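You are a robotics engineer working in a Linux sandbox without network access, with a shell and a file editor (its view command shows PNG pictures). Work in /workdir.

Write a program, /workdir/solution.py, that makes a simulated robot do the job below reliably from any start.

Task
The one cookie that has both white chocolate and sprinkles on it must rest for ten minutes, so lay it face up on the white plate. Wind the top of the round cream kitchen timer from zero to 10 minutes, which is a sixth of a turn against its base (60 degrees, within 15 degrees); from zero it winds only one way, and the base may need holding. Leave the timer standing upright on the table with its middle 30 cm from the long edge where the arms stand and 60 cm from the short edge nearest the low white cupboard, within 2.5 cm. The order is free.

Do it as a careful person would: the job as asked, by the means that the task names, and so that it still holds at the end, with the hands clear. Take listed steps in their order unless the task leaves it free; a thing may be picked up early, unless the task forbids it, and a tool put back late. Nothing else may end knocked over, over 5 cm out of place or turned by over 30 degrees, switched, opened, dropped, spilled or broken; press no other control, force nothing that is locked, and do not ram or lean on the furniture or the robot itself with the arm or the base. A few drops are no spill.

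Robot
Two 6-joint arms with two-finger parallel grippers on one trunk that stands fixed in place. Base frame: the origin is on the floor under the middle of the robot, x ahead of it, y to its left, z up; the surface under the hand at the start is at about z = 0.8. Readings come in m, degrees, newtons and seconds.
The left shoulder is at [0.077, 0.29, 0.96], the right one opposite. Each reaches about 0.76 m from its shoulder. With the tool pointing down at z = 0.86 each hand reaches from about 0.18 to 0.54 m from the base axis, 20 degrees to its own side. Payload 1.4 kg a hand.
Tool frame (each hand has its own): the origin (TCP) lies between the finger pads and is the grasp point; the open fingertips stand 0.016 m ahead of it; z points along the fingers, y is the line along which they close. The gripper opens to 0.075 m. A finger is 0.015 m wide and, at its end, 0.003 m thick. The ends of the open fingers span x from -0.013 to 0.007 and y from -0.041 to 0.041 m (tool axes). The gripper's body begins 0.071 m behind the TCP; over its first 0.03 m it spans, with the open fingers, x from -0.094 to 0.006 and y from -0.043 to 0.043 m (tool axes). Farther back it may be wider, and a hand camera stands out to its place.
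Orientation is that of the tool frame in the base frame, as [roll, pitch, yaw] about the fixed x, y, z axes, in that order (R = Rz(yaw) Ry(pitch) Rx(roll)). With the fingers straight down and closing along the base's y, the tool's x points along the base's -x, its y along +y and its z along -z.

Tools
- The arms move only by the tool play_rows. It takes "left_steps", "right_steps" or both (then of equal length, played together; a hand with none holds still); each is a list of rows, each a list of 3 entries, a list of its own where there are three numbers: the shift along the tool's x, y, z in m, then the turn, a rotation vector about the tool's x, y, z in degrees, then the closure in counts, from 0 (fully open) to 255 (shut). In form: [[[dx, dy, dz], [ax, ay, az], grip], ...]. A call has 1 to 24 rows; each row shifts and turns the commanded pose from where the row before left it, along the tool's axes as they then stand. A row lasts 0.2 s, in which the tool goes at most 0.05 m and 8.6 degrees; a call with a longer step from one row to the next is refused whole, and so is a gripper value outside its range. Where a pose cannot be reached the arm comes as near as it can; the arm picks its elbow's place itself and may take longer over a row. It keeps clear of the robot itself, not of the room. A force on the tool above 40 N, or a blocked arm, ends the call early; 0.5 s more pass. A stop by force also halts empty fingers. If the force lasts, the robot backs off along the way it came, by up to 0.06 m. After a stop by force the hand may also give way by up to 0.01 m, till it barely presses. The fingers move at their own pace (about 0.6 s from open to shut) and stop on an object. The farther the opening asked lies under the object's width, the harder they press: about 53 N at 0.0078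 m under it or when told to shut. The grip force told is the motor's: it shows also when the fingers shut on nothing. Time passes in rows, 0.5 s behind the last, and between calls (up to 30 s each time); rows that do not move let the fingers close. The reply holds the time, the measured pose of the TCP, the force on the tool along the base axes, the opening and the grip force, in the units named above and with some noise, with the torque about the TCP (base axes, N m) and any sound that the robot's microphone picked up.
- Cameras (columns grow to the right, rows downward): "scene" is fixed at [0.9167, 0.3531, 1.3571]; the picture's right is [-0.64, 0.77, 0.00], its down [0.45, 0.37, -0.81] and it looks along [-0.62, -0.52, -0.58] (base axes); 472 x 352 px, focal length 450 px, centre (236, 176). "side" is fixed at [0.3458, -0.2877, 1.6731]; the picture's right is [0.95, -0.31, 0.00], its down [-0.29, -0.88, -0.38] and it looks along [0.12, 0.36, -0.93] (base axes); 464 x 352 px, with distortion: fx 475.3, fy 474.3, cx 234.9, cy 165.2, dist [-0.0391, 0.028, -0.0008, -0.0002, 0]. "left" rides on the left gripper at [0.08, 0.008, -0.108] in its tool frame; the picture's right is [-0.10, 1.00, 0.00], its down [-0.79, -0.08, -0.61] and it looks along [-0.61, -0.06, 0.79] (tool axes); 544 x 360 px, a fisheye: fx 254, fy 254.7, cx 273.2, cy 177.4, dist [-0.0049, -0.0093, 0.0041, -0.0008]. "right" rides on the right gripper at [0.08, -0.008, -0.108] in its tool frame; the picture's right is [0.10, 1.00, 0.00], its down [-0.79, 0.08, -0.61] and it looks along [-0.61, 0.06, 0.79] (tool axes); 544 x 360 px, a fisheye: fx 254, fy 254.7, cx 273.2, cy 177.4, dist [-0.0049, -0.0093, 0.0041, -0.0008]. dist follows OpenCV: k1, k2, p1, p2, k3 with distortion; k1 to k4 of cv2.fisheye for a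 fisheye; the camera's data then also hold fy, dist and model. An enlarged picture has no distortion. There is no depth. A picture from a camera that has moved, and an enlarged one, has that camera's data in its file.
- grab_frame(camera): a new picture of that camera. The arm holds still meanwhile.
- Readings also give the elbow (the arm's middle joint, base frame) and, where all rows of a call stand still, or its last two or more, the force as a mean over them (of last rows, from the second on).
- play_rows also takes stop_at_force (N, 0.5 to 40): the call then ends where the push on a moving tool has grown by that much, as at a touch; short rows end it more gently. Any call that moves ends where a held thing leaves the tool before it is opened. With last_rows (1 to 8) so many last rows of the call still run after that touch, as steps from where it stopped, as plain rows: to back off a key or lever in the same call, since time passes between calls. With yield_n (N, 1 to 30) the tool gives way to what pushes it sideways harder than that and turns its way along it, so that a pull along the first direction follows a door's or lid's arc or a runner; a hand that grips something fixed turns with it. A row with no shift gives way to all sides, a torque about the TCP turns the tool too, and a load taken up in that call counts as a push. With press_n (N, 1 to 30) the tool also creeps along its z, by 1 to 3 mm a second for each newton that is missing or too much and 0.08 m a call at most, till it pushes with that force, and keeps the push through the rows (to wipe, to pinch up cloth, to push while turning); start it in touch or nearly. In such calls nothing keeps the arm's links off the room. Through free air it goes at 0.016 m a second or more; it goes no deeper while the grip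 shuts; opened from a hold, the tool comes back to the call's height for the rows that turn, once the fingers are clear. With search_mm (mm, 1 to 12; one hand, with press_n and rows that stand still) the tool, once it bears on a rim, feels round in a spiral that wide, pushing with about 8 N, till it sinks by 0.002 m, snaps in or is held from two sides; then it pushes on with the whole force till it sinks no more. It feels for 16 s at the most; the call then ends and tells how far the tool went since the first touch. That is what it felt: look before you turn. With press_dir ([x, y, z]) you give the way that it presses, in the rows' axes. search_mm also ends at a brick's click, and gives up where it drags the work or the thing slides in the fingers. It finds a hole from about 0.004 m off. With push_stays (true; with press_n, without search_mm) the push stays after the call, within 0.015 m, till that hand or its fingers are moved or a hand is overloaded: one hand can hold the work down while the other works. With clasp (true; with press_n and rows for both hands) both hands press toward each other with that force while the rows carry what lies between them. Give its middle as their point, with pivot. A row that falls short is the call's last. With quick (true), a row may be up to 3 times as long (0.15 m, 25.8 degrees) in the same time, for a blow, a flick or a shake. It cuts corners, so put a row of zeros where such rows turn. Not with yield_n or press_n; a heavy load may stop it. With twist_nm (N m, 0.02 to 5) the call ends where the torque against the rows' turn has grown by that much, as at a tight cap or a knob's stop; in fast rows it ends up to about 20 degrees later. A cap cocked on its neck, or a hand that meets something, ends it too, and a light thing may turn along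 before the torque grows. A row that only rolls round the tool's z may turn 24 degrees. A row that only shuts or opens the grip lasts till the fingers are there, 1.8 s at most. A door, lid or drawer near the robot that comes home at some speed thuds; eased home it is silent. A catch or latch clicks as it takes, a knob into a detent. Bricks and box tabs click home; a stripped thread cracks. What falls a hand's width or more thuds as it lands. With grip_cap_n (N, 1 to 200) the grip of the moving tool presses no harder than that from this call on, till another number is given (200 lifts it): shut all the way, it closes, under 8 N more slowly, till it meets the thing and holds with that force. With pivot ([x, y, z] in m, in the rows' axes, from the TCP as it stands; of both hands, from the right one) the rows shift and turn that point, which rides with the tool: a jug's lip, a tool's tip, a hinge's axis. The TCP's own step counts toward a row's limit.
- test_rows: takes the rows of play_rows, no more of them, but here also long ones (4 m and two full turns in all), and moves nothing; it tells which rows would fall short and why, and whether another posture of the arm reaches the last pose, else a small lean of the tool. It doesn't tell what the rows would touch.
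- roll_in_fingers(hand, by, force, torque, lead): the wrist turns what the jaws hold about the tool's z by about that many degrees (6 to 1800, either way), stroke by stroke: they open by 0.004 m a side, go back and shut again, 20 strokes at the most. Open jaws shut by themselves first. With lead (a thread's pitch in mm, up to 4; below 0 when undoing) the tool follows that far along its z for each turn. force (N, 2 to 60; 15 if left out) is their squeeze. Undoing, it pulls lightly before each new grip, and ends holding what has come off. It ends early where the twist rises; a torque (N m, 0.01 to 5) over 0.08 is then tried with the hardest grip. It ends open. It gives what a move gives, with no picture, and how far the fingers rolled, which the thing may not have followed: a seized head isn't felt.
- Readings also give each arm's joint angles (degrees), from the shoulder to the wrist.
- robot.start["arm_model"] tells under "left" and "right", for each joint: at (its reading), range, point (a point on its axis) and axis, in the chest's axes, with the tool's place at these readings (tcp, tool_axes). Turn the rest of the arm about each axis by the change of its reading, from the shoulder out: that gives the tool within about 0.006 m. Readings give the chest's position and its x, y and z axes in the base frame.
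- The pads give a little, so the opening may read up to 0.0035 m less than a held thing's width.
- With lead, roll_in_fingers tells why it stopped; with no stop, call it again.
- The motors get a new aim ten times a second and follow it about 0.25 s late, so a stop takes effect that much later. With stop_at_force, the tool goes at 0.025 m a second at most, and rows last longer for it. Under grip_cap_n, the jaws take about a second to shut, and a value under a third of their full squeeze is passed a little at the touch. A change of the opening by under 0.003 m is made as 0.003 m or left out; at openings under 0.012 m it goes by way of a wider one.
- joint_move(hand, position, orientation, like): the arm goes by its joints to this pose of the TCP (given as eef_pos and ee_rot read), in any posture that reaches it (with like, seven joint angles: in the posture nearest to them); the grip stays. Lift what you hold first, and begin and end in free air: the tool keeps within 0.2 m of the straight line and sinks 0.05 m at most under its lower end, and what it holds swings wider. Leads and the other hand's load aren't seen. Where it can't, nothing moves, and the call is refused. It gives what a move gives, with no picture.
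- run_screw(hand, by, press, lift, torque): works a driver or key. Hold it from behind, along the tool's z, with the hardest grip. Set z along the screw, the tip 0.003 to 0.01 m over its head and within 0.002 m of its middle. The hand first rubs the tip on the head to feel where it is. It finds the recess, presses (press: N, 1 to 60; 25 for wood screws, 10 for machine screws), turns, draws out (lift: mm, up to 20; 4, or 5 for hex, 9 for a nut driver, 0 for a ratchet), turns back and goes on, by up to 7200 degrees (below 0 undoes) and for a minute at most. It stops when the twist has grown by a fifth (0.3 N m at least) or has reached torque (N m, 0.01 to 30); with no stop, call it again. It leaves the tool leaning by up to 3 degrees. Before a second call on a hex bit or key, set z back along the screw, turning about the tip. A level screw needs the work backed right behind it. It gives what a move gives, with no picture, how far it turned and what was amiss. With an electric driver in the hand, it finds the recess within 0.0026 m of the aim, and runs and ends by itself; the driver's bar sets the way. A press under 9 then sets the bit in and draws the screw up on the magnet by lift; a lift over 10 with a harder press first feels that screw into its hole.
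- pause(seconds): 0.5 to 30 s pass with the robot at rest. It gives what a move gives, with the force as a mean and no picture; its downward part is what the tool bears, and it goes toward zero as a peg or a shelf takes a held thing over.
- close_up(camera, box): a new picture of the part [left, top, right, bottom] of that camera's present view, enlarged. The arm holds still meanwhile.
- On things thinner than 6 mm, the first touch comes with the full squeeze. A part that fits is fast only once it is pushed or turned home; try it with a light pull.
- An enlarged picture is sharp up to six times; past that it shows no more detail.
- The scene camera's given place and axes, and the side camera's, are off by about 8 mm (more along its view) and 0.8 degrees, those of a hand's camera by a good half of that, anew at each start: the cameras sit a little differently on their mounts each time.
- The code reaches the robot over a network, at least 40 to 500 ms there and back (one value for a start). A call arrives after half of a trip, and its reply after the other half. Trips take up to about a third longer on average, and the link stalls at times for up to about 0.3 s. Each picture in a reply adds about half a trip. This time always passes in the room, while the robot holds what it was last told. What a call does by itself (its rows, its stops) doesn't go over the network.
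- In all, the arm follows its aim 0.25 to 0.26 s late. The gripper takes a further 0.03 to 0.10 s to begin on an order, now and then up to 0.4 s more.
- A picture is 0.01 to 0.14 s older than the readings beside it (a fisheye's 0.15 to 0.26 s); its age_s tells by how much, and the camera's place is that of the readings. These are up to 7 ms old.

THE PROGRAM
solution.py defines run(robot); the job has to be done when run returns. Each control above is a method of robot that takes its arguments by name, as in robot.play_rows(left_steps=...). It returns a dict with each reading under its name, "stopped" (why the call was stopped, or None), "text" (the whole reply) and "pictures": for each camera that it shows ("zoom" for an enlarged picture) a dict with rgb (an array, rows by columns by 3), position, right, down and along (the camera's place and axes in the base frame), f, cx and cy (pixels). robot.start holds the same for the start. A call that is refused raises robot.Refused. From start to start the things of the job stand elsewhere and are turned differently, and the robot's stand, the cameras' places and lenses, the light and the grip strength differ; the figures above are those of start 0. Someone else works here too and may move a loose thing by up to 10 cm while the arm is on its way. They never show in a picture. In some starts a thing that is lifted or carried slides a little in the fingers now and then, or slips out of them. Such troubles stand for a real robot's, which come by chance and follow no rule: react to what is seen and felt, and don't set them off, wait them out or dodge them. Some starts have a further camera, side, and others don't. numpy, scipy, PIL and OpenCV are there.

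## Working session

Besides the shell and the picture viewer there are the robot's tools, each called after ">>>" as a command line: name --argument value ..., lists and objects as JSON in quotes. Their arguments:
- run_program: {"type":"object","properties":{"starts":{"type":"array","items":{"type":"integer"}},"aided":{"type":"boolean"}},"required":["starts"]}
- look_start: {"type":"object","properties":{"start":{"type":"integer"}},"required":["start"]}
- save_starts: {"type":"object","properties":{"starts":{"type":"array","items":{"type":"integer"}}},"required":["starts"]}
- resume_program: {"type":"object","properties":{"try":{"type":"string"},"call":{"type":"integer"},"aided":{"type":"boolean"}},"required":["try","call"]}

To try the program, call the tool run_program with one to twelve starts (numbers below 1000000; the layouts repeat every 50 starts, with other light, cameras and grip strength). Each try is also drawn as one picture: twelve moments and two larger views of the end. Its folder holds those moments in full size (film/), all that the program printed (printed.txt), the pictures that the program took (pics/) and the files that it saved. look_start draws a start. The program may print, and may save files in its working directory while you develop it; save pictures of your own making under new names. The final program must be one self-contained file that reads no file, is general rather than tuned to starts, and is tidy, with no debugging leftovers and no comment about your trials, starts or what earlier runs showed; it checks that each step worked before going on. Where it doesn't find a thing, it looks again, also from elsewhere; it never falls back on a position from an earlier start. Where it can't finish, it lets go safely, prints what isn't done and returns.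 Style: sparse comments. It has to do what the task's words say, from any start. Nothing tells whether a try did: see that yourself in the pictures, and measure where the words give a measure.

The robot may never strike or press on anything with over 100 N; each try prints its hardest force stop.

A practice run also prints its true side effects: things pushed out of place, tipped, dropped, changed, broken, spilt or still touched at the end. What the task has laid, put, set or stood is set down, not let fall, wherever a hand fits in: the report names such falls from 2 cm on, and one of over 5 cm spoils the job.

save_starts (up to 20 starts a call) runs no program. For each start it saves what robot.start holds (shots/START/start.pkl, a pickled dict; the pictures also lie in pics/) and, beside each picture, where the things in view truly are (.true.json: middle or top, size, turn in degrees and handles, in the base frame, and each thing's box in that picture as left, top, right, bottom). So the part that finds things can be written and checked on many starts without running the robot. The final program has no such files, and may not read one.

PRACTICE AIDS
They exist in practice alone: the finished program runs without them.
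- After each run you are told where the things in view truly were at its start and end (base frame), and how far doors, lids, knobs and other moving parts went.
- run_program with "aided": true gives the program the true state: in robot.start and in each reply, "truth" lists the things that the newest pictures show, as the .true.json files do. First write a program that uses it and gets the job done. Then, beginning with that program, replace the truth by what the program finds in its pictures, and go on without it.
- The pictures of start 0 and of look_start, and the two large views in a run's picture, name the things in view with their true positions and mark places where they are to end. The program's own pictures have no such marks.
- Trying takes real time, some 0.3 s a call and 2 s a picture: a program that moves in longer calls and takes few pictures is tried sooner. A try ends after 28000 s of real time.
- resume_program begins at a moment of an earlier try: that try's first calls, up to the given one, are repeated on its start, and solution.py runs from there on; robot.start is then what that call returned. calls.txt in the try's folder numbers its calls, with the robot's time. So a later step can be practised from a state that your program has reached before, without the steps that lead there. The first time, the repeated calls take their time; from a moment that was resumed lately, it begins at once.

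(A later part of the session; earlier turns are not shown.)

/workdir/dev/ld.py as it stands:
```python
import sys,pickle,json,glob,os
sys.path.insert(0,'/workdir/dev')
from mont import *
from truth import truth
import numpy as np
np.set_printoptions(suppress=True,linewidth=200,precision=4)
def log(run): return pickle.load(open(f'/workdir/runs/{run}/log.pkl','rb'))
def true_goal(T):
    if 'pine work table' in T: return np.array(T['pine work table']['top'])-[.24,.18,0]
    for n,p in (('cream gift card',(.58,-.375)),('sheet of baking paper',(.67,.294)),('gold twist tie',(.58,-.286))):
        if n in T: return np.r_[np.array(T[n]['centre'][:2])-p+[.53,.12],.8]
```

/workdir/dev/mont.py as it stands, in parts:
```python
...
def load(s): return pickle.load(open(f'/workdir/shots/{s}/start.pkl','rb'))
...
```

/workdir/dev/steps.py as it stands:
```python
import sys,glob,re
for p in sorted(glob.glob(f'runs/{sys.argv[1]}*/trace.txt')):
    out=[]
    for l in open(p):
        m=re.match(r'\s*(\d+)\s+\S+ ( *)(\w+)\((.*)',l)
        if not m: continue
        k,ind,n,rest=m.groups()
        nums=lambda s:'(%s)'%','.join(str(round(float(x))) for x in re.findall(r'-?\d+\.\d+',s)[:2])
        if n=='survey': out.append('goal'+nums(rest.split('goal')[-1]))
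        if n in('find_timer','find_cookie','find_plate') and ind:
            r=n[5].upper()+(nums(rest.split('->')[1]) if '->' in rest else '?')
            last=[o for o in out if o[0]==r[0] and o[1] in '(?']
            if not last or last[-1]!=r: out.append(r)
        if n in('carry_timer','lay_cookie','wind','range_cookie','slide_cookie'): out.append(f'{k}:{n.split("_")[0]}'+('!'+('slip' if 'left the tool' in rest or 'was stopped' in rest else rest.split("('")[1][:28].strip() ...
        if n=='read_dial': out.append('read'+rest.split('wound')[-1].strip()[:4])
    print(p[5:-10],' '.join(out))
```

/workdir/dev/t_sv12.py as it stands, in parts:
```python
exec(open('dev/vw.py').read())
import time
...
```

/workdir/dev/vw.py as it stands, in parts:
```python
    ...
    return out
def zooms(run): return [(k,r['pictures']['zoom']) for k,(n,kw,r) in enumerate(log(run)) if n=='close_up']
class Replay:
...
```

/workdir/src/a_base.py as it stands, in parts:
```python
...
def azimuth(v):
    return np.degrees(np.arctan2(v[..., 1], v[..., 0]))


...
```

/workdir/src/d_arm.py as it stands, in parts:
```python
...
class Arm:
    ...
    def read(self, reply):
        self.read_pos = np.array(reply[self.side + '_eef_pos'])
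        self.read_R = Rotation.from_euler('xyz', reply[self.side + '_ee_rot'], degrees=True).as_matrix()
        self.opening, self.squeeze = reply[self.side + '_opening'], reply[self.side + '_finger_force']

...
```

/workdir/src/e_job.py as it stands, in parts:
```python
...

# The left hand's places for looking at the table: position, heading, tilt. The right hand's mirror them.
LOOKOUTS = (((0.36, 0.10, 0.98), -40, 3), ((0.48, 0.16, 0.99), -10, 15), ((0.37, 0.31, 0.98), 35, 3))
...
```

>>> save_starts --starts '[103,104,105,106,107,108,109,110,111,112,113,114,115,116,117,118,119,120,121,122]'

```text
shots/103: start.pkl, pics/000_scene.true.json, pics/000_right.true.json, pics/000_left.true.json, pics/000_side.true.json
shots/104: start.pkl, pics/000_scene.true.json, pics/000_right.true.json, pics/000_left.true.json, pics/000_side.true.json
shots/105: start.pkl, pics/000_scene.true.json, pics/000_right.true.json, pics/000_left.true.json, pics/000_side.true.json
shots/106: start.pkl, pics/000_scene.true.json, pics/000_right.true.json, pics/000_left.true.json, pics/000_side.true.json
shots/107: start.pkl, pics/000_scene.true.json, pics/000_right.true.json, pics/000_left.true.json, pics/000_side.true.json
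shots/108: start.pkl, pics/000_scene.true.json, pics/000_right.true.json, pics/000_left.true.json, pics/000_side.true.json
shots/109: start.pkl, pics/000_scene.true.json, pics/000_right.true.json, pics/000_left.true.json, pics/000_side.true.json
shots/110: start.pkl, pics/000_scene.true.json, pics/000_right.true.json, pics/000_left.true.json, pics/000_side.true.json
shots/111: start.pkl, pics/000_scene.true.json, pics/000_right.true.json, pics/000_left.true.json, pics/000_side.true.json
shots/112: start.pkl, pics/000_scene.true.json, pics/000_right.true.json, pics/000_left.true.json, pics/000_side.true.json
shots/113: start.pkl, pics/000_scene.true.json, pics/000_right.true.json, pics/000_left.true.json, pics/000_side.true.json
shots/114: start.pkl, pics/000_scene.true.json, pics/000_right.true.json, pics/000_left.true.json, pics/000_side.true.json
shots/115: start.pkl, pics/000_scene.true.json, pics/000_right.true.json, pics/000_left.true.json, pics/000_side.true.json
shots/116: start.pkl, pics/000_scene.true.json, pics/000_right.true.json, pics/000_left.true.json, pics/000_side.true.json
shots/117: start.pkl, pics/000_scene.true.json, pics/000_right.true.json, pics/000_left.true.json, pics/000_side.true.json
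shots/118: start.pkl, pics/000_scene.true.json, pics/000_right.true.json, pics/000_left.true.json, pics/000_side.true.json
shots/119: start.pkl, pics/000_scene.true.json, pics/000_right.true.json, pics/000_left.true.json, pics/000_side.true.json
shots/120: start.pkl, pics/000_scene.true.json, pics/000_right.true.json, pics/000_left.true.json, pics/000_side.true.json
shots/121: start.pkl, pics/000_scene.true.json, pics/000_right.true.json, pics/000_left.true.json, pics/000_side.true.json
shots/122: start.pkl, pics/000_scene.true.json, pics/000_right.true.json, pics/000_left.true.json, pics/000_side.true.json
```

>>> save_starts --starts '[123,124,125,126,127,128,129,130,131,132,133,134,135,136,137,138,139,150,151,152]'

```text
shots/123: start.pkl, pics/000_scene.true.json, pics/000_right.true.json, pics/000_left.true.json, pics/000_side.true.json
shots/124: start.pkl, pics/000_scene.true.json, pics/000_right.true.json, pics/000_left.true.json, pics/000_side.true.json
shots/125: start.pkl, pics/000_scene.true.json, pics/000_right.true.json, pics/000_left.true.json, pics/000_side.true.json
shots/126: start.pkl, pics/000_scene.true.json, pics/000_right.true.json, pics/000_left.true.json, pics/000_side.true.json
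shots/127: start.pkl, pics/000_scene.true.json, pics/000_right.true.json, pics/000_left.true.json, pics/000_side.true.json
shots/128: start.pkl, pics/000_scene.true.json, pics/000_right.true.json, pics/000_left.true.json, pics/000_side.true.json
shots/129: start.pkl, pics/000_scene.true.json, pics/000_right.true.json, pics/000_left.true.json, pics/000_side.true.json
shots/130: start.pkl, pics/000_scene.true.json, pics/000_right.true.json, pics/000_left.true.json, pics/000_side.true.json
shots/131: start.pkl, pics/000_scene.true.json, pics/000_right.true.json, pics/000_left.true.json, pics/000_side.true.json
shots/132: start.pkl, pics/000_scene.true.json, pics/000_right.true.json, pics/000_left.true.json, pics/000_side.true.json
shots/133: start.pkl, pics/000_scene.true.json, pics/000_right.true.json, pics/000_left.true.json, pics/000_side.true.json
shots/134: start.pkl, pics/000_scene.true.json, pics/000_right.true.json, pics/000_left.true.json, pics/000_side.true.json
shots/135: start.pkl, pics/000_scene.true.json, pics/000_right.true.json, pics/000_left.true.json, pics/000_side.true.json
shots/136: start.pkl, pics/000_scene.true.json, pics/000_right.true.json, pics/000_left.true.json, pics/000_side.true.json
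shots/137: start.pkl, pics/000_scene.true.json, pics/000_right.true.json, pics/000_left.true.json, pics/000_side.true.json
shots/138: start.pkl, pics/000_scene.true.json, pics/000_right.true.json, pics/000_left.true.json, pics/000_side.true.json
shots/139: start.pkl, pics/000_scene.true.json, pics/000_right.true.json, pics/000_left.true.json, pics/000_side.true.json
shots/150: start.pkl, pics/000_scene.true.json, pics/000_right.true.json, pics/000_left.true.json, pics/000_side.true.json
shots/151: start.pkl, pics/000_scene.true.json, pics/000_right.true.json, pics/000_left.true.json, pics/000_side.true.json
shots/152: start.pkl, pics/000_scene.true.json, pics/000_right.true.json, pics/000_left.true.json, pics/000_side.true.json
```

>>> save_starts --starts '[153,154,155,156,157,158,159,160,161,162,163,164,165,166,167,168,169,170,171,172]'

```text
shots/153: start.pkl, pics/000_scene.true.json, pics/000_right.true.json, pics/000_left.true.json, pics/000_side.true.json
shots/154: start.pkl, pics/000_scene.true.json, pics/000_right.true.json, pics/000_left.true.json, pics/000_side.true.json
shots/155: start.pkl, pics/000_scene.true.json, pics/000_right.true.json, pics/000_left.true.json, pics/000_side.true.json
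shots/156: start.pkl, pics/000_scene.true.json, pics/000_right.true.json, pics/000_left.true.json, pics/000_side.true.json
shots/157: start.pkl, pics/000_scene.true.json, pics/000_right.true.json, pics/000_left.true.json, pics/000_side.true.json
shots/158: start.pkl, pics/000_scene.true.json, pics/000_right.true.json, pics/000_left.true.json, pics/000_side.true.json
shots/159: start.pkl, pics/000_scene.true.json, pics/000_right.true.json, pics/000_left.true.json, pics/000_side.true.json
shots/160: start.pkl, pics/000_scene.true.json, pics/000_right.true.json, pics/000_left.true.json, pics/000_side.true.json
shots/161: start.pkl, pics/000_scene.true.json, pics/000_right.true.json, pics/000_left.true.json, pics/000_side.true.json
shots/162: start.pkl, pics/000_scene.true.json, pics/000_right.true.json, pics/000_left.true.json, pics/000_side.true.json
shots/163: start.pkl, pics/000_scene.true.json, pics/000_right.true.json, pics/000_left.true.json, pics/000_side.true.json
shots/164: start.pkl, pics/000_scene.true.json, pics/000_right.true.json, pics/000_left.true.json, pics/000_side.true.json
shots/165: start.pkl, pics/000_scene.true.json, pics/000_right.true.json, pics/000_left.true.json, pics/000_side.true.json
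shots/166: start.pkl, pics/000_scene.true.json, pics/000_right.true.json, pics/000_left.true.json, pics/000_side.true.json
shots/167: start.pkl, pics/000_scene.true.json, pics/000_right.true.json, pics/000_left.true.json, pics/000_side.true.json
shots/168: start.pkl, pics/000_scene.true.json, pics/000_right.true.json, pics/000_left.true.json, pics/000_side.true.json
shots/169: start.pkl, pics/000_scene.true.json, pics/000_right.true.json, pics/000_left.true.json, pics/000_side.true.json
shots/170: start.pkl, pics/000_scene.true.json, pics/000_right.true.json, pics/000_left.true.json, pics/000_side.true.json
shots/171: start.pkl, pics/000_scene.true.json, pics/000_right.true.json, pics/000_left.true.json, pics/000_side.true.json
shots/172: start.pkl, pics/000_scene.true.json, pics/000_right.true.json, pics/000_left.true.json, pics/000_side.true.json
```

>>> save_starts --starts '[173,174,175,176,177,178,179,180,181,182,183,184,185,186,187,188,189,200,201,202]'

```text
shots/173: start.pkl, pics/000_scene.true.json, pics/000_right.true.json, pics/000_left.true.json, pics/000_side.true.json
shots/174: start.pkl, pics/000_scene.true.json, pics/000_right.true.json, pics/000_left.true.json, pics/000_side.true.json
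shots/175: start.pkl, pics/000_scene.true.json, pics/000_right.true.json, pics/000_left.true.json, pics/000_side.true.json
shots/176: start.pkl, pics/000_scene.true.json, pics/000_right.true.json, pics/000_left.true.json, pics/000_side.true.json
shots/177: start.pkl, pics/000_scene.true.json, pics/000_right.true.json, pics/000_left.true.json, pics/000_side.true.json
shots/178: start.pkl, pics/000_scene.true.json, pics/000_right.true.json, pics/000_left.true.json, pics/000_side.true.json
shots/179: start.pkl, pics/000_scene.true.json, pics/000_right.true.json, pics/000_left.true.json, pics/000_side.true.json
shots/180: start.pkl, pics/000_scene.true.json, pics/000_right.true.json, pics/000_left.true.json, pics/000_side.true.json
shots/181: start.pkl, pics/000_scene.true.json, pics/000_right.true.json, pics/000_left.true.json, pics/000_side.true.json
shots/182: start.pkl, pics/000_scene.true.json, pics/000_right.true.json, pics/000_left.true.json, pics/000_side.true.json
shots/183: start.pkl, pics/000_scene.true.json, pics/000_right.true.json, pics/000_left.true.json, pics/000_side.true.json
shots/184: start.pkl, pics/000_scene.true.json, pics/000_right.true.json, pics/000_left.true.json, pics/000_side.true.json
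shots/185: start.pkl, pics/000_scene.true.json, pics/000_right.true.json, pics/000_left.true.json, pics/000_side.true.json
shots/186: start.pkl, pics/000_scene.true.json, pics/000_right.true.json, pics/000_left.true.json, pics/000_side.true.json
shots/187: start.pkl, pics/000_scene.true.json, pics/000_right.true.json, pics/000_left.true.json, pics/000_side.true.json
shots/188: start.pkl, pics/000_scene.true.json, pics/000_right.true.json, pics/000_left.true.json, pics/000_side.true.json
shots/189: start.pkl, pics/000_scene.true.json, pics/000_right.true.json, pics/000_left.true.json, pics/000_side.true.json
shots/200: start.pkl, pics/000_scene.true.json, pics/000_right.true.json, pics/000_left.true.json, pics/000_side.true.json
shots/201: start.pkl, pics/000_scene.true.json, pics/000_right.true.json, pics/000_left.true.json, pics/000_side.true.json
shots/202: start.pkl, pics/000_scene.true.json, pics/000_right.true.json, pics/000_left.true.json, pics/000_side.true.json
```

>>> save_starts --starts '[203,204,205,206,207,208,209,210,211,212,213,214,215,216,217,218,219,220,221,222]'

```text
shots/203: start.pkl, pics/000_scene.true.json, pics/000_right.true.json, pics/000_left.true.json, pics/000_side.true.json
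shots/204: start.pkl, pics/000_scene.true.json, pics/000_right.true.json, pics/000_left.true.json, pics/000_side.true.json
shots/205: start.pkl, pics/000_scene.true.json, pics/000_right.true.json, pics/000_left.true.json, pics/000_side.true.json
shots/206: start.pkl, pics/000_scene.true.json, pics/000_right.true.json, pics/000_left.true.json, pics/000_side.true.json
shots/207: start.pkl, pics/000_scene.true.json, pics/000_right.true.json, pics/000_left.true.json, pics/000_side.true.json
shots/208: start.pkl, pics/000_scene.true.json, pics/000_right.true.json, pics/000_left.true.json, pics/000_side.true.json
shots/209: start.pkl, pics/000_scene.true.json, pics/000_right.true.json, pics/000_left.true.json, pics/000_side.true.json
shots/210: start.pkl, pics/000_scene.true.json, pics/000_right.true.json, pics/000_left.true.json, pics/000_side.true.json
shots/211: start.pkl, pics/000_scene.true.json, pics/000_right.true.json, pics/000_left.true.json, pics/000_side.true.json
shots/212: start.pkl, pics/000_scene.true.json, pics/000_right.true.json, pics/000_left.true.json, pics/000_side.true.json
shots/213: start.pkl, pics/000_scene.true.json, pics/000_right.true.json, pics/000_left.true.json, pics/000_side.true.json
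shots/214: start.pkl, pics/000_scene.true.json, pics/000_right.true.json, pics/000_left.true.json, pics/000_side.true.json
shots/215: start.pkl, pics/000_scene.true.json, pics/000_right.true.json, pics/000_left.true.json, pics/000_side.true.json
shots/216: start.pkl, pics/000_scene.true.json, pics/000_right.true.json, pics/000_left.true.json, pics/000_side.true.json
shots/217: start.pkl, pics/000_scene.true.json, pics/000_right.true.json, pics/000_left.true.json, pics/000_side.true.json
shots/218: start.pkl, pics/000_scene.true.json, pics/000_right.true.json, pics/000_left.true.json, pics/000_side.true.json
shots/219: start.pkl, pics/000_scene.true.json, pics/000_right.true.json, pics/000_left.true.json, pics/000_side.true.json
shots/220: start.pkl, pics/000_scene.true.json, pics/000_right.true.json, pics/000_left.true.json, pics/000_side.true.json
shots/221: start.pkl, pics/000_scene.true.json, pics/000_right.true.json, pics/000_left.true.json, pics/000_side.true.json
shots/222: start.pkl, pics/000_scene.true.json, pics/000_right.true.json, pics/000_left.true.json, pics/000_side.true.json
```

```bash
cd /workdir && python - <<'E'
exec(open('dev/vw.py').read())
rows=[]
for p in glob.glob('shots/*/start.pkl'):
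    s=int(p.split('/')[1])
    if s<103: continue
    d=pickle.load(open(p,'rb')); c=d['pictures']['scene']; P=np.array(c['position']); a=np.array(c['along'])
    g=c['rgb'].astype(float).mean(-1); h=d['pictures']['left']['rgb'].astype(float); r=d['pictures']['right']['rgb'].astype(float)
    rows.append((round(float(azimuth(-a))),s,(P*100).round().astype(int).tolist(),round(c['f']),round(np.median(g)),round((g>250).mean()*100),round(np.median(h[:150])),round(np.median(r[:150])),round(float(np.linalg.norm(P-[.5,0,.8])/c['f']*1e5))))
rows.sort()
f=lambda rs:print(' '.join(str(r).replace(', ',',') for r in rs))
f([r for r in rows if r[0]<-65 or r[0]>92])
for k in (4,5,6,7,8): print(k); rs=sorted(rows,key=lambda r:r[k]); print([(r[1],r[k]) for r in rs[:3]+rs[-3:]])
E
```

```text
(-132,212,[9,-54,159],364,105,1,128,166,286) (-123,209,[16,-54,162],328,123,0,140,147,316) (-102,173,[36,-67,159],484,145,0,152,106,217) (-97,108,[35,-70,155],484,147,3,106,101,216) (-94,180,[37,-58,162],484,173,2,172,151,210) (-91,113,[49,-80,149],484,154,0,149,159,218) (-89,178,[52,-48,163],484,174,0,142,130,198) (-81,152,[48,-62,150],435,177,0,155,178,214) (-79,123,[57,-64,162],484,160,0,125,140,216) (-79,207,[50,-49,161],455,194,4,173,165,208) (-67,168,[66,-53,161],420,143,1,113,145,235) (109,105,[32,38,162],484,150,0,142,132,191)
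4
[(111, 83), (212, 105), (182, 118), (159, 183), (115, 184), (207, 194)]
5
[(209, 0), (173, 0), (113, 0), (176, 5), (185, 5), (121, 5)]
6
[(176, 82), (130, 97), (108, 106), (163, 202), (208, 205), (203, 228)]
7
[(188, 98), (138, 100), (108, 101), (217, 206), (115, 219), (165, 219)]
8
[(206, 163), (185, 166), (187, 171), (110, 262), (212, 286), (209, 316)]
```

>>> run_program --starts '[212,209,173,108,180,113,105,111,176,203,165,115]'

```text
start 212: the program ran to its end; ended at 293 s after 137 calls; force stops 0; side effects: none; picture: runs/063_start212/film.png
truly, at the start (base frame, m): sprinkled dipped cookie middle [0.424, -0.104, 0.804], turned -99.0 degrees; side plate middle [0.695, -0.188, 0.81], turned 89.0 degrees; dial middle [0.568, 0.002, 0.848], turned to 0.0 degrees (shut 0.0, open 355.0); kitchen timer middle [0.568, 0.002, 0.817], turned -54.0 degrees; pine work table top [0.82, 0.3, 0.8], turned -90.0 degrees; bent silver twist tie middle [0.477, -0.337, 0.801]; small glass bowl of sprinkles middle [0.663, 0.327, 0.815], turned -90.0 degrees; small steel spoon middle [0.706, 0.174, 0.805], turned -102.0 degrees
truly, at the end (base frame, m): sprinkled dipped cookie middle [0.424, -0.104, 0.804], turned -99.0 degrees; side plate middle [0.695, -0.188, 0.81], turned 89.0 degrees; dial middle [0.58, 0.125, 0.848], turned to 60.9 degrees (shut 0.0, open 355.0); kitchen timer middle [0.58, 0.125, 0.817], turned -68.0 degrees; pine work table top [0.82, 0.3, 0.8], turned -90.0 degrees; bent silver twist tie middle [0.477, -0.337, 0.801]
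truly, parts that move: dial turns from 0 (shut) to 355 (open) degrees: 0 at the start, 0 to 64.3 on the way, 60.9 at the end
Looking again: the timer is no longer where it was.
Cannot lay the cookie on the plate now: no hand can bring the cookie to the plate.
Cannot lay the cookie on the plate now: no hand can bring the cookie to the plate.
Not done: lay the cookie on the plate.

start 209: the program ran to its end; ended at 316 s after 178 calls; force stops 0; side effects: none; picture: runs/063_start209/film.png
truly, at the start (base frame, m): sprinkled dipped cookie middle [0.493, -0.162, 0.804], turned -55.0 degrees; side plate middle [0.664, -0.114, 0.81], turned 78.0 degrees; dial middle [0.53, 0.126, 0.848], turned to 0.0 degrees (shut 0.0, open 355.0); kitchen timer middle [0.53, 0.126, 0.817], turned -107.0 degrees; pine work table top [0.82, 0.35, 0.8], turned -90.0 degrees; bent silver twist tie middle [0.477, -0.287, 0.801]; pen middle [0.65, -0.4, 0.805], turned -2.0 degrees; cream gift card middle [0.63, -0.325, 0.8], turned -4.0 degrees
truly, at the end (base frame, m): sprinkled dipped cookie middle [0.664, -0.115, 0.81], turned -55.0 degrees; side plate middle [0.664, -0.114, 0.81], turned 79.0 degrees; dial middle [0.581, 0.169, 0.848], turned to 61.8 degrees (shut 0.0, open 355.0); kitchen timer middle [0.581, 0.169, 0.817], turned -101.0 degrees; pine work table top [0.82, 0.35, 0.8], turned -90.0 degrees; bent silver twist tie middle [0.477, -0.287, 0.801]
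truly, parts that move: dial turns from 0 (shut) to 355 (open) degrees: 0 at the start, 0 to 64.1 on the way, 61.8 at the end; peg jaw turns from 0 (shut) to 14 (open) degrees: -0 at the start, -0 to -0 on the way, -0 at the end
Done.

start 173: the program ran to its end; ended at 313 s after 174 calls; force stops 0; side effects: none; picture: runs/063_start173/film.png
truly, at the start (base frame, m): sprinkled dipped cookie middle [0.495, -0.137, 0.804], turned 52.0 degrees; side plate middle [0.653, -0.106, 0.81], turned -96.0 degrees; dial middle [0.493, 0.106, 0.848], turned to 0.0 degrees (shut 0.0, open 355.0); kitchen timer middle [0.493, 0.106, 0.817], turned -76.0 degrees; pine work table top [0.77, 0.35, 0.8], turned -90.0 degrees; bent silver twist tie middle [0.427, -0.287, 0.801]; pen middle [0.6, -0.4, 0.805], turned -2.0 degrees; cream gift card middle [0.58, -0.325, 0.8], turned -4.0 degrees; small steel spoon middle [0.656, 0.224, 0.805], turned -102.0 degrees; small glass bowl of sprinkles middle [0.613, 0.377, 0.815], turned -90.0 degrees; pink twist tie middle [0.58, -0.257, 0.801]; gold twist tie middle [0.58, -0.236, 0.801]; near right dipped cookie middle [0.665, 0.31, 0.804], turned -90.0 degrees
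truly, at the end (base frame, m): sprinkled dipped cookie middle [0.655, -0.105, 0.81], turned 52.0 degrees; side plate middle [0.653, -0.106, 0.81], turned -96.0 degrees; dial middle [0.53, 0.17, 0.848], turned to 61.8 degrees (shut 0.0, open 355.0); kitchen timer middle [0.53, 0.17, 0.817], turned -68.0 degrees; pine work table top [0.77, 0.35, 0.8], turned -90.0 degrees; bent silver twist tie middle [0.427, -0.287, 0.801]; cream gift card middle [0.58, -0.325, 0.8], turned -4.0 degrees; pen middle [0.6, -0.4, 0.805], turned -2.0 degrees; pink twist tie middle [0.58, -0.257, 0.801]; gold twist tie middle [0.58, -0.236, 0.801]; small glass bowl of sprinkles middle [0.613, 0.377, 0.815], turned -90.0 degrees
truly, parts that move: dial turns from 0 (shut) to 355 (open) degrees: 0 at the start, 0 to 64.1 on the way, 61.8 at the end
Done.

start 108: the program ran to its end; ended at 338 s after 183 calls; force stops 0; side effects: none; picture: runs/063_start108/film.png
truly, at the start (base frame, m): sprinkled dipped cookie middle [0.446, -0.066, 0.804], turned 175.0 degrees; side plate middle [0.585, -0.145, 0.81], turned 179.0 degrees; dial middle [0.48, 0.078, 0.848], turned to 0.0 degrees (shut 0.0, open 355.0); kitchen timer middle [0.48, 0.078, 0.817], turned 27.0 degrees; pine work table top [0.72, 0.35, 0.8], turned -90.0 degrees; bent silver twist tie middle [0.377, -0.287, 0.801]; pen middle [0.55, -0.4, 0.805], turned -2.0 degrees; cream gift card middle [0.53, -0.325, 0.8], turned -4.0 degrees; pink twist tie middle [0.53, -0.257, 0.801]; gold twist tie middle [0.53, -0.236, 0.801]; small steel spoon middle [0.606, 0.224, 0.805], turned -102.0 degrees
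truly, at the end (base frame, m): sprinkled dipped cookie middle [0.585, -0.142, 0.81], turned 160.0 degrees; side plate middle [0.585, -0.145, 0.81], turned 179.0 degrees; dial middle [0.479, 0.171, 0.848], turned to 62.6 degrees (shut 0.0, open 355.0); kitchen timer middle [0.479, 0.171, 0.817], turned -43.0 degrees; pine work table top [0.72, 0.35, 0.8], turned -90.0 degrees; bent silver twist tie middle [0.377, -0.287, 0.801]; cream gift card middle [0.53, -0.325, 0.8], turned -4.0 degrees; pen middle [0.55, -0.4, 0.805], turned -2.0 degrees; small glass bowl of sprinkles middle [0.563, 0.377, 0.815], turned -90.0 degrees; pink twist tie middle [0.53, -0.257, 0.801]; gold twist tie middle [0.53, -0.236, 0.801]; stirring spoon middle [0.475, 0.68, 0.807], turned -82.0 degrees; near right dipped cookie middle [0.615, 0.31, 0.804], turned -90.0 degrees; sheet of baking paper middle [0.62, 0.344, 0.8], its own corners [[0.477, 0.423, 0.8], [0.478, 0.264, 0.8], [0.763, 0.265, 0.8], [0.762, 0.424, 0.8]], 100% lying open; small steel spoon middle [0.606, 0.224, 0.805], turned -102.0 degrees
truly, parts that move: dial turns from 0 (shut) to 355 (open) degrees: 0 at the start, 0 to 65 on the way, 62.6 at the end
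Looking again: the timer is no longer where it was.
Done.

start 180: the program ran to its end; ended at 359 s after 202 calls; force stops 0; side effects: none; picture: runs/063_start180/film.png
truly, at the start (base frame, m): sprinkled dipped cookie middle [0.42, -0.071, 0.804], turned 32.0 degrees; side plate middle [0.579, -0.065, 0.81], turned 76.0 degrees; dial middle [0.436, 0.1, 0.848], turned to 0.0 degrees (shut 0.0, open 355.0); kitchen timer middle [0.436, 0.1, 0.817], turned 138.0 degrees; pine work table top [0.72, 0.4, 0.8], turned -90.0 degrees; bent silver twist tie middle [0.377, -0.237, 0.801]; pen middle [0.55, -0.35, 0.805], turned -2.0 degrees; small steel spoon middle [0.606, 0.274, 0.805], turned -102.0 degrees; cream gift card middle [0.53, -0.275, 0.8], turned -4.0 degrees; small glass bowl of sprinkles middle [0.563, 0.427, 0.815], turned -90.0 degrees; near right dipped cookie middle [0.615, 0.36, 0.804], turned -90.0 degrees; pink twist tie middle [0.53, -0.206, 0.801]; sheet of baking paper middle [0.62, 0.394, 0.8], its own corners [[0.477, 0.474, 0.8], [0.478, 0.315, 0.8], [0.763, 0.315, 0.8], [0.762, 0.474, 0.8]], 100% lying open; gold twist tie middle [0.53, -0.186, 0.801]; far right dipped cookie middle [0.68, 0.351, 0.804], turned -90.0 degrees; far left dipped cookie middle [0.685, 0.414, 0.804], turned -90.0 degrees
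truly, at the end (base frame, m): sprinkled dipped cookie middle [0.573, -0.072, 0.81], turned 24.0 degrees; side plate middle [0.579, -0.065, 0.81], turned 76.0 degrees; dial middle [0.481, 0.216, 0.848], turned to 61.8 degrees (shut 0.0, open 355.0); kitchen timer middle [0.481, 0.216, 0.817], turned -151.0 degrees; pine work table top [0.72, 0.4, 0.8], turned -90.0 degrees; bent silver twist tie middle [0.377, -0.237, 0.801]; pen middle [0.55, -0.35, 0.805], turned -2.0 degrees; cream gift card middle [0.53, -0.275, 0.8], turned -4.0 degrees; small glass bowl of sprinkles middle [0.563, 0.427, 0.815], turned -90.0 degrees; pink twist tie middle [0.53, -0.206, 0.801]; gold twist tie middle [0.53, -0.186, 0.801]; near right dipped cookie middle [0.615, 0.36, 0.804], turned -90.0 degrees; small steel spoon middle [0.606, 0.274, 0.805], turned -102.0 degrees; sheet of baking paper middle [0.62, 0.394, 0.8], its own corners [[0.477, 0.474, 0.8], [0.478, 0.315, 0.8], [0.763, 0.315, 0.8], [0.762, 0.474, 0.8]], 100% lying open; stirring spoon middle [0.475, 0.73, 0.807], turned -82.0 degrees
truly, parts that move: dial turns from 0 (shut) to 355 (open) degrees: 0 at the start, 0 to 63.7 on the way, 61.8 at the end
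Looking again: the left arm was stopped: stopped in row 4 (left hand): the held thing left the tool; the commanded pose is now the measured one.
Done.

start 113: the program ran to its end; ended at 365 s after 198 calls; force stops 0; side effects: none; picture: runs/063_start113/film.png
truly, at the start (base frame, m): sprinkled dipped cookie middle [0.513, -0.055, 0.804], turned 15.0 degrees; side plate middle [0.659, -0.156, 0.81], turned -86.0 degrees; dial middle [0.562, 0.053, 0.848], turned to 0.0 degrees (shut 0.0, open 355.0); kitchen timer middle [0.562, 0.053, 0.817], turned 149.0 degrees; pine work table top [0.77, 0.3, 0.8], turned -90.0 degrees; bent silver twist tie middle [0.427, -0.337, 0.801]; small steel spoon middle [0.656, 0.174, 0.805], turned -102.0 degrees; cream gift card middle [0.58, -0.375, 0.8], turned -4.0 degrees; pen middle [0.6, -0.45, 0.805], turned -2.0 degrees; small glass bowl of sprinkles middle [0.613, 0.327, 0.815], turned -90.0 degrees; pink twist tie middle [0.58, -0.307, 0.801]; near right dipped cookie middle [0.665, 0.26, 0.804], turned -90.0 degrees; gold twist tie middle [0.58, -0.286, 0.801]; sheet of baking paper middle [0.67, 0.294, 0.8], its own corners [[0.527, 0.373, 0.8], [0.528, 0.214, 0.8], [0.813, 0.215, 0.8], [0.812, 0.374, 0.8]], 100% lying open
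truly, at the end (base frame, m): sprinkled dipped cookie middle [0.667, -0.157, 0.81], turned 27.0 degrees; side plate middle [0.659, -0.156, 0.81], turned -86.0 degrees; dial middle [0.531, 0.119, 0.848], turned to 62.3 degrees (shut 0.0, open 355.0); kitchen timer middle [0.531, 0.119, 0.817], turned -165.0 degrees; pine work table top [0.77, 0.3, 0.8], turned -90.0 degrees; bent silver twist tie middle [0.427, -0.337, 0.801]; cream gift card middle [0.58, -0.375, 0.8], turned -4.0 degrees; pink twist tie middle [0.58, -0.307, 0.801]; stirring spoon middle [0.525, 0.63, 0.807], turned -82.0 degrees; gold twist tie middle [0.58, -0.286, 0.801]; pen middle [0.6, -0.45, 0.805], turned -2.0 degrees; small glass bowl of sprinkles middle [0.613, 0.327, 0.815], turned -90.0 degrees
truly, parts that move: dial turns from 0 (shut) to 355 (open) degrees: 0 at the start, 0 to 64.4 on the way, 62.3 at the end
Looking again: the cookie is no longer where it was.
Done.

start 105: the program ran to its end; ended at 355 s after 188 calls; force stops 0; side effects: none; picture: runs/063_start105/film.png
truly, at the start (base frame, m): sprinkled dipped cookie middle [0.506, -0.206, 0.804], turned 90.0 degrees; side plate middle [0.68, -0.14, 0.81], turned -90.0 degrees; dial middle [0.679, 0.004, 0.848], turned to 0.0 degrees (shut 0.0, open 355.0); kitchen timer middle [0.679, 0.004, 0.817], turned -113.0 degrees; pine work table top [0.82, 0.35, 0.8], turned -90.0 degrees; bent silver twist tie middle [0.477, -0.287, 0.801]; pen middle [0.65, -0.4, 0.805], turned -2.0 degrees; cream gift card middle [0.63, -0.325, 0.8], turned -4.0 degrees
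truly, at the end (base frame, m): sprinkled dipped cookie middle [0.681, -0.14, 0.81], turned 92.0 degrees; side plate middle [0.68, -0.14, 0.81], turned -90.0 degrees; dial middle [0.587, 0.165, 0.848], turned to 62.1 degrees (shut 0.0, open 355.0); kitchen timer middle [0.587, 0.165, 0.817], turned -102.0 degrees; pine work table top [0.82, 0.35, 0.8], turned -90.0 degrees; bent silver twist tie middle [0.477, -0.287, 0.801]
truly, parts that move: dial turns from 0 (shut) to 355 (open) degrees: 0 at the start, 0 to 64.5 on the way, 62.1 at the end; peg jaw turns from 0 (shut) to 14 (open) degrees: -0 at the start, -0 to -0 on the way, -0 at the end; peg jaw turns from 0 (shut) to 14 (open) degrees: -0 at the start, -0 to -0 on the way, -0 at the end; peg jaw turns from 0 (shut) to 14 (open) degrees: -0 at the start, -0 to -0 on the way, -0 at the end
Done.

start 111: the program ran to its end; ended at 309 s after 179 calls; force stops 0; side effects: none; picture: runs/063_start111/film.png
truly, at the start (base frame, m): sprinkled dipped cookie middle [0.368, -0.036, 0.804], turned 149.0 degrees; side plate middle [0.582, -0.106, 0.81], turned -15.0 degrees; dial middle [0.467, 0.068, 0.848], turned to 0.0 degrees (shut 0.0, open 355.0); kitchen timer middle [0.467, 0.068, 0.817], turned -121.0 degrees; pine work table top [0.72, 0.35, 0.8], turned -90.0 degrees; bent silver twist tie middle [0.377, -0.287, 0.801]; gold twist tie middle [0.53, -0.236, 0.801]; pink twist tie middle [0.53, -0.257, 0.801]; cream gift card middle [0.53, -0.325, 0.8], turned -4.0 degrees; pen middle [0.55, -0.4, 0.805], turned -2.0 degrees; small steel spoon middle [0.606, 0.224, 0.805], turned -102.0 degrees
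truly, at the end (base frame, m): sprinkled dipped cookie middle [0.584, -0.1, 0.81], turned 128.0 degrees; side plate middle [0.582, -0.106, 0.81], turned -15.0 degrees; dial middle [0.48, 0.167, 0.848], turned to 62.6 degrees (shut 0.0, open 355.0); kitchen timer middle [0.48, 0.167, 0.817], turned -109.0 degrees; pine work table top [0.72, 0.35, 0.8], turned -90.0 degrees; bent silver twist tie middle [0.377, -0.287, 0.801]; cream gift card middle [0.53, -0.325, 0.8], turned -4.0 degrees; pen middle [0.55, -0.4, 0.805], turned -2.0 degrees; pink twist tie middle [0.53, -0.257, 0.801]; gold twist tie middle [0.53, -0.236, 0.801]; small glass bowl of sprinkles middle [0.563, 0.377, 0.815], turned -90.0 degrees; stirring spoon middle [0.475, 0.68, 0.807], turned -82.0 degrees; near right dipped cookie middle [0.615, 0.31, 0.804], turned -90.0 degrees; sheet of baking paper middle [0.62, 0.344, 0.8], its own corners [[0.477, 0.423, 0.8], [0.478, 0.264, 0.8], [0.763, 0.265, 0.8], [0.762, 0.424, 0.8]], 100% lying open; small steel spoon middle [0.606, 0.224, 0.805], turned -102.0 degrees
truly, parts that move: dial turns from 0 (shut) to 355 (open) degrees: 0 at the start, 0 to 64.6 on the way, 62.6 at the end
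Done.

start 176: the program ran to its end; ended at 526 s after 333 calls; force stops 0; side effects: none; picture: runs/063_start176/film.png
truly, at the start (base frame, m): sprinkled dipped cookie middle [0.48, -0.165, 0.804], turned -20.0 degrees; side plate middle [0.689, -0.172, 0.81], turned 19.0 degrees; dial middle [0.583, -0.006, 0.848], turned to 0.0 degrees (shut 0.0, open 355.0); kitchen timer middle [0.583, -0.006, 0.817], turned -166.0 degrees; pine work table top [0.82, 0.3, 0.8], turned -90.0 degrees; bent silver twist tie middle [0.477, -0.337, 0.801]; cream gift card middle [0.63, -0.375, 0.8], turned -4.0 degrees; pen middle [0.65, -0.45, 0.805], turned -2.0 degrees
truly, at the end (base frame, m): sprinkled dipped cookie middle [0.693, -0.166, 0.81], turned -26.0 degrees; side plate middle [0.689, -0.172, 0.81], turned 20.0 degrees; dial middle [0.582, 0.117, 0.848], turned to 58.4 degrees (shut 0.0, open 355.0); kitchen timer middle [0.582, 0.117, 0.817], turned -158.0 degrees; pine work table top [0.82, 0.3, 0.8], turned -90.0 degrees; bent silver twist tie middle [0.477, -0.337, 0.801]; cream gift card middle [0.63, -0.375, 0.8], turned -4.0 degrees; pink twist tie middle [0.63, -0.307, 0.801]
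truly, parts that move: dial turns from 0 (shut) to 355 (open) degrees: 0 at the start, 0 to 60.3 on the way, 58.4 at the end; peg jaw turns from 0 (shut) to 14 (open) degrees: -0 at the start, -0 to -0 on the way, -0 at the end
Looking again: the timer is no longer where it was.
Looking again: the left arm was stopped: stopped in row 24 (left hand): the arm was blocked; the commanded pose is now the measured one.
Done.

start 203: the program ran to its end; ended at 301 s after 176 calls; force stops 0; side effects: none; picture: runs/063_start203/film.png
truly, at the start (base frame, m): sprinkled dipped cookie middle [0.336, -0.016, 0.804], turned 85.0 degrees; side plate middle [0.599, -0.107, 0.81], turned 16.0 degrees; dial middle [0.442, 0.095, 0.848], turned to 0.0 degrees (shut 0.0, open 355.0); kitchen timer middle [0.442, 0.095, 0.817], turned 69.0 degrees; pine work table top [0.72, 0.35, 0.8], turned -90.0 degrees; bent silver twist tie middle [0.377, -0.287, 0.801]; gold twist tie middle [0.53, -0.236, 0.801]; small steel spoon middle [0.606, 0.224, 0.805], turned -102.0 degrees; pink twist tie middle [0.53, -0.256, 0.801]; small glass bowl of sprinkles middle [0.563, 0.377, 0.815], turned -90.0 degrees; near right dipped cookie middle [0.615, 0.31, 0.804], turned -90.0 degrees; cream gift card middle [0.53, -0.325, 0.8], turned -4.0 degrees; sheet of baking paper middle [0.62, 0.344, 0.8], its own corners [[0.477, 0.424, 0.8], [0.478, 0.265, 0.8], [0.763, 0.265, 0.8], [0.762, 0.424, 0.8]], 100% lying open
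truly, at the end (base frame, m): sprinkled dipped cookie middle [0.599, -0.102, 0.81], turned 80.0 degrees; side plate middle [0.599, -0.107, 0.81], turned 16.0 degrees; dial middle [0.48, 0.167, 0.848], turned to 63.0 degrees (shut 0.0, open 355.0); kitchen timer middle [0.48, 0.167, 0.817], turned -171.0 degrees; pine work table top [0.72, 0.35, 0.8], turned -90.0 degrees; bent silver twist tie middle [0.377, -0.287, 0.801]; cream gift card middle [0.53, -0.325, 0.8], turned -4.0 degrees; pen middle [0.55, -0.4, 0.805], turned -2.0 degrees; small glass bowl of sprinkles middle [0.563, 0.377, 0.815], turned -90.0 degrees; pink twist tie middle [0.53, -0.256, 0.801]; gold twist tie middle [0.53, -0.236, 0.801]; stirring spoon middle [0.475, 0.68, 0.807], turned -82.0 degrees; near right dipped cookie middle [0.615, 0.31, 0.804], turned -90.0 degrees; sheet of baking paper middle [0.62, 0.344, 0.8], its own corners [[0.477, 0.424, 0.8], [0.478, 0.265, 0.8], [0.763, 0.265, 0.8], [0.762, 0.424, 0.8]], 100% lying open
truly, parts that move: dial turns from 0 (shut) to 355 (open) degrees: 0 at the start, 0 to 65.1 on the way, 63 at the end
Done.

start 165: the program ran to its end; ended at 445 s after 246 calls; force stops 0; side effects: none; picture: runs/063_start165/film.png
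truly, at the start (base frame, m): sprinkled dipped cookie middle [0.452, 0.041, 0.804], turned 116.0 degrees; side plate middle [0.621, -0.141, 0.81], turned 87.0 degrees; dial middle [0.55, 0.033, 0.848], turned to 0.0 degrees (shut 0.0, open 355.0); kitchen timer middle [0.55, 0.033, 0.817], turned 52.0 degrees; pine work table top [0.82, 0.35, 0.8], turned -90.0 degrees; bent silver twist tie middle [0.477, -0.287, 0.801]; gold twist tie middle [0.63, -0.236, 0.801]
truly, at the end (base frame, m): sprinkled dipped cookie middle [0.625, -0.14, 0.81], turned 101.0 degrees; side plate middle [0.621, -0.141, 0.81], turned 87.0 degrees; dial middle [0.58, 0.173, 0.848], turned to 62.3 degrees (shut 0.0, open 355.0); kitchen timer middle [0.58, 0.173, 0.817], turned -33.0 degrees; pine work table top [0.82, 0.35, 0.8], turned -90.0 degrees; bent silver twist tie middle [0.477, -0.287, 0.801]
truly, parts that move: dial turns from 0 (shut) to 355 (open) degrees: 0 at the start, 0 to 64.8 on the way, 62.3 at the end
Done.

start 115: the program ran to its end; ended at 309 s after 190 calls; force stops 0; side effects: none; picture: runs/063_start115/film.png
truly, at the start (base frame, m): sprinkled dipped cookie middle [0.452, 0.041, 0.804], turned 116.0 degrees; side plate middle [0.621, -0.141, 0.81], turned 87.0 degrees; dial middle [0.55, 0.033, 0.848], turned to 0.0 degrees (shut 0.0, open 355.0); kitchen timer middle [0.55, 0.033, 0.817], turned 52.0 degrees; pine work table top [0.82, 0.35, 0.8], turned -90.0 degrees; bent silver twist tie middle [0.477, -0.287, 0.801]; gold twist tie middle [0.63, -0.236, 0.801]; pink twist tie middle [0.63, -0.257, 0.801]; cream gift card middle [0.63, -0.325, 0.8], turned -4.0 degrees
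truly, at the end (base frame, m): sprinkled dipped cookie middle [0.626, -0.142, 0.81], turned 101.0 degrees; side plate middle [0.621, -0.141, 0.81], turned 87.0 degrees; dial middle [0.581, 0.171, 0.848], turned to 62.5 degrees (shut 0.0, open 355.0); kitchen timer middle [0.581, 0.171, 0.817], turned -24.0 degrees; pine work table top [0.82, 0.35, 0.8], turned -90.0 degrees; bent silver twist tie middle [0.477, -0.287, 0.801]
truly, parts that move: dial turns from 0 (shut) to 355 (open) degrees: 0 at the start, 0 to 64.9 on the way, 62.5 at the end
Done.
```

```bash
cd /workdir && python dev/steps.py 063; grep -n "survey\|find_plate\|find_cookie" runs/063_start212/trace.txt | cut -c1-170; grep -n -B3 -A6 "blocked" runs/063_start176/trace.txt | cut -c1-200 | tail -32
```

```text
063_start105 goal(584,167) P(684,-142) T(684,4) C(512,-204) 28:carry T(592,166) C(512,-205) 81:lay T(591,166) C(689,-139) 148:wind read0 read63 T(592,166)
063_start108 goal(478,170) P(579,-145) T(480,78) C(440,-67) 27:carry!the timer is no longer where T(553,31) C(440,-68) 42:carry T(478,171) 85:lay P? P(579,-145) C(580,-143) 143:wind read0 read64 T(478,172)
063_start111 goal(476,166) P(577,-110) T(466,67) C(362,-36) 27:carry T(479,166) 71:lay C(577,-101) 141:wind read0 read64 T(480,166)
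063_start113 goal(530,119) P(661,-159) T(562,52) C(514,-56) 27:carry T(531,117) 74:lay!the cookie is no longer wher C(578,-29) 94:lay T(531,115) C(667,-157) 158:wind read1 read63 T(532,120)
063_start115 goal(582,170) P(622,-145) T(553,32) C(450,39) 28:carry T(584,170) 76:lay P(628,-145) P(622,-145) T(584,171) C(625,-145) 148:wind read0 read64 C(625,-144)
063_start165 goal(580,171) P(626,-141) T(552,35) C(451,43) 27:carry T(583,170) C(452,43) 72:lay P(626,-134) P(626,-141) T(582,170) C(627,-138) 143:wind read0 166:carry T(583,173) 206:wind read0 read64 T(583,174) C(626,-138)
063_start173 goal(532,167) P(658,-109) T(497,105) C(491,-140) 27:carry T(534,166) C(499,-138) 72:lay P? P(658,-109) T(534,167) C(659,-107) 134:wind read0 read63 T(534,169) C(659,-108)
063_start176 goal(579,118) P(692,-173) T(586,-6) C(482,-166) 27:carry T(587,115) 75:lay T(588,115) C(694,-169) 132:wind!the timer is no longer where read1 T(654,128) 154:carry T(586,113) 204:wind!slip read0 T(592,113) 245:carry T(587,115) 291:wind read35 read60 T(585,118)
063_start180 goal(474,215) P(576,-66) T(432,99) C(416,-72) 28:carry!slip T(457,168) 60:carry T(477,214) 101:lay P(570,-78) P? P(576,-66) C(572,-74) 165:wind read2 read63 T(477,215) C(571,-73)
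063_start203 goal(482,167) P(600,-105) T(445,95) C(336,-15) 27:carry T(483,169) C(334,-15) 70:lay T(483,168) C(603,-102) 137:wind read0 read64
063_start209 goal(584,166) P(666,-119) T(536,125) C(500,-164) 31:carry T(586,167) 72:lay P? P(666,-119) C(671,-117) 138:wind read0 read63 T(587,167)
063_start212 goal(576,124) P(695,-185) T(564,2) C(700,218) 29:carry!the timer is no longer where T(563,61) C(700,216) 45:carry T(578,124) 91:lay!no hand can bring the cookie 94:wind read0 read63 T(578,126) C(699,216) 134:lay!no hand can bring the cookie C(700,216)
5:  3   3.5 survey() goal [576.0, 123.5, 800.0] offs [[-0.3, 1.1, -1.6, 2.6, -0.5, 4.8], [-0.4, -0.1, -0.1, 1.1, -1.0, 1.6]]
19: 25  31.2   find_plate(V6) -> [694.9, -185.1, 800.0]
27: 28  31.2   find_cookie(V6) -> [700.0, 217.5, 800.0]
50: 42 102.5   find_plate(V12) -> [694.9, -185.1, 800.0]
56: 44 102.5   find_cookie(V12) -> [700.0, 216.5, 800.0]
118: 89 188.6   find_plate(V23) -> [694.9, -185.1, 800.0]
122: 90 188.6   find_cookie(V23) -> [700.0, 216.5, 800.0]
130: 92 188.6   find_plate(V25) -> [694.9, -185.1, 800.0]
134: 93 188.6   find_cookie(V25) -> [700.0, 215.5, 800.0]
192:131 277.2   find_plate(V37) -> [694.9, -185.1, 800.0]
196:132 277.2   find_cookie(V37) -> [699.0, 215.5, 800.0]
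204:135 284.0   find_plate(V39) -> [694.9, -185.1, 800.0]
208:136 284.0   find_cookie(V39) -> [700.0, 215.5, 800.0]
272-203 312.6     sight_cookie(V38, [693.9, -168.9, 805.0], 0.220) -> [693.9, -168.9, 805.0]
273-204 312.6   park(left)
274-204 312.6   park(right)
275:204 312.6 wind() !! Setback('the left arm was stopped: stopped in row 24 (left hand): the arm was blocked; the commanded pose is now the measured one')
276-204 312.6   read_dial() -> True zero 121 wound 0
277-204 312.6     glide(left, [551.3, 142.1, 901.4], R(h-40.0 t30.0 r0.0))
278-204 312.6       move(left, [258.5, 346.3, 964.5], R(h-5.5 t4.5 r-1.2), 0.015, 6) @ ([251.7, 346.4, 964.9] R(h-5.7 t3.7 r-1.4)) o74.7/0.1 f[-5.3, -0.1, -2.9]
279-205 318.2       move(left, [307.3, 312.2, 954.0], R(h-11.2 t8.9 r-2.1), 0.015, 6) @ ([307.9, 314.4, 955.7] R(h-11.1 t8.6 r-1.7)) o74.7/0.0 f[-6.5, -0.5, -3.3]
280-206 319.7       move(left, [356.1, 278.2, 943.5], R(h-17.0 t13.2 r-2.5), 0.015, 6) @ ([356.7, 279.0, 941.9] R(h-17.1 t13.3 r-2.3)) o74.7/0.1 f[-4.9, 0.9, -2.2]
281-207 321.3       move(left, [404.9, 244.2, 932.9], R(h-22.8 t17.5 r-2.5), 0.015, 6) @ ([406.2, 243.6, 935.6] R(h-22.3 t17.7 r-2.9)) o74.7/0.1 f[1.2, -0.4, 1.4]
--
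287-213 328.6       sight_timer(V40, [585.8, 113.2, 800.0]) -> ([584.3, 114.5, 801.4] V41)
288-214 328.6         fit_timer(V41, [585.8, 113.2, 800.0], 0.008) -> (0.762 [584.3, 114.5, 801.4])
289-214 328.6     find_mark(V41, [584.3, 114.5, 801.4]) -> 120.573
290:215 334.8   twist_dial(63) !! Setback('the left arm was stopped: stopped in row 24 (left hand): the arm was blocked; the commanded pose is now the measured one')
291-215 334.8     take_timer(W(left c2.5 [585.8, 113.2, 843.0] h40 t54)) -> W(left c2.5 [585.8, 113.2, 843.0] h40 t54)
292-215 334.8       glide(left, [535.0, 69.9, 898.4], R(h40.4 t54.0 r0.0))
293-215 334.8         move(left, [548.0, 117.0, 901.5], R(h-13.0 t38.1 r4.2), 0.015, 6) @ ([549.0, 116.9, 891.8] R(h-13.8 t37.1 r4.4)) o74.7/0.1 f[0.5, 0.4, -0.2]
294-216 337.5         move(left, [541.5, 93.5, 900.0], R(h13.9 t46.6 r4.0), 0.015, 6) @ ([543.1, 92.6, 910.0] R(h14.2 t47.9 r2.9)) o74.7/0.1 f[-5.6, 5.2, -0.6]
295-217 339.1         move(left, [535.0, 69.9, 898.4], R(h40.4 t54.0 r0.0), 0.015, 6) @ ([534.5, 69.8, 898.1] R(h40.3 t53.6 r0.1)) o74.7/0.0 f[-8.5, 9.9, -0.6]
296-218 340.9       meet_timer(left) -> ([584.7, 113.7, 800.8] V43)
--
313-231 357.0           fit_timer(V47, [585.8, 113.2, 800.0], 0.008) -> (0.824 [584.9, 113.1, 800.5])
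314-231 357.0       settle(left, [579.3, 107.7, 856.4], R(h40.4 t54.0 r0.0))
315-231 357.0       fingers(left, 0) @ ([581.5, 106.9, 856.9] R(h40.6 t53.8 r0.2)) o60.5/39.4 f[-3.6, 2.1, 0.1]
316:232 362.4     bear_down(left, (([581.5, 106.9, 856.9] R(h40.6 t53.8 r0.2) 15) ([580.4, 107.8, 856.9] R(h29.8 t53.8 r0.2) 15) ([579.5, 109.0, 856.9] R(h19.0 t53.8 r0.2) 15) ([578.8, 110.2, 856.9] R
317-234 369.9 touch_down(left, [582.8, 111.0, 800.0], R(h-9.5 t55.3 r0.2))
318-234 369.9   move(left, [582.8, 111.0, 850.0], R(h-9.5 t55.3 r0.2)) @ ([582.7, 110.7, 854.7] R(h-9.5 t55.3 r0.2)) o60.5/39.9 f[-1.2, 0.2, 2.3]
319-235 371.1   move(left, [582.8, 111.0, 849.7], R(h-9.5 t55.3 r0.2)) @ ([583.7, 111.3, 854.6] R(h-9.6 t55.5 r0.1)) o60.5/39.8 f[-1.2, 0.3, 4.9]
320-236 372.3   move(left, [582.8, 111.0, 849.6], R(h-9.5 t55.3 r0.2)) @ ([584.4, 109.8, 854.6] R(h-9.5 t56.2 r-0.1)) o60.5/39.3 f[-1.3, 1.0, 4.8]
321-237 373.4   move(left, [582.8, 111.0, 849.6], R(h-9.5 t55.3 r0.2)) @ ([584.9, 109.5, 854.1] R(h-9.5 t56.3 r0.0)) o60.5/39.9 f[-3.7, 0.8, 5.6]
322-238 374.6   move(left, [584.9, 109.5, 873.2], R(h-9.5 t56.3 r0.0), 0.010) @ ([584.5, 110.2, 855.1] R(h-9.6 t55.6 r0.2)) o60.5/39.9 f[-2.6, 2.0, 0.0]
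```

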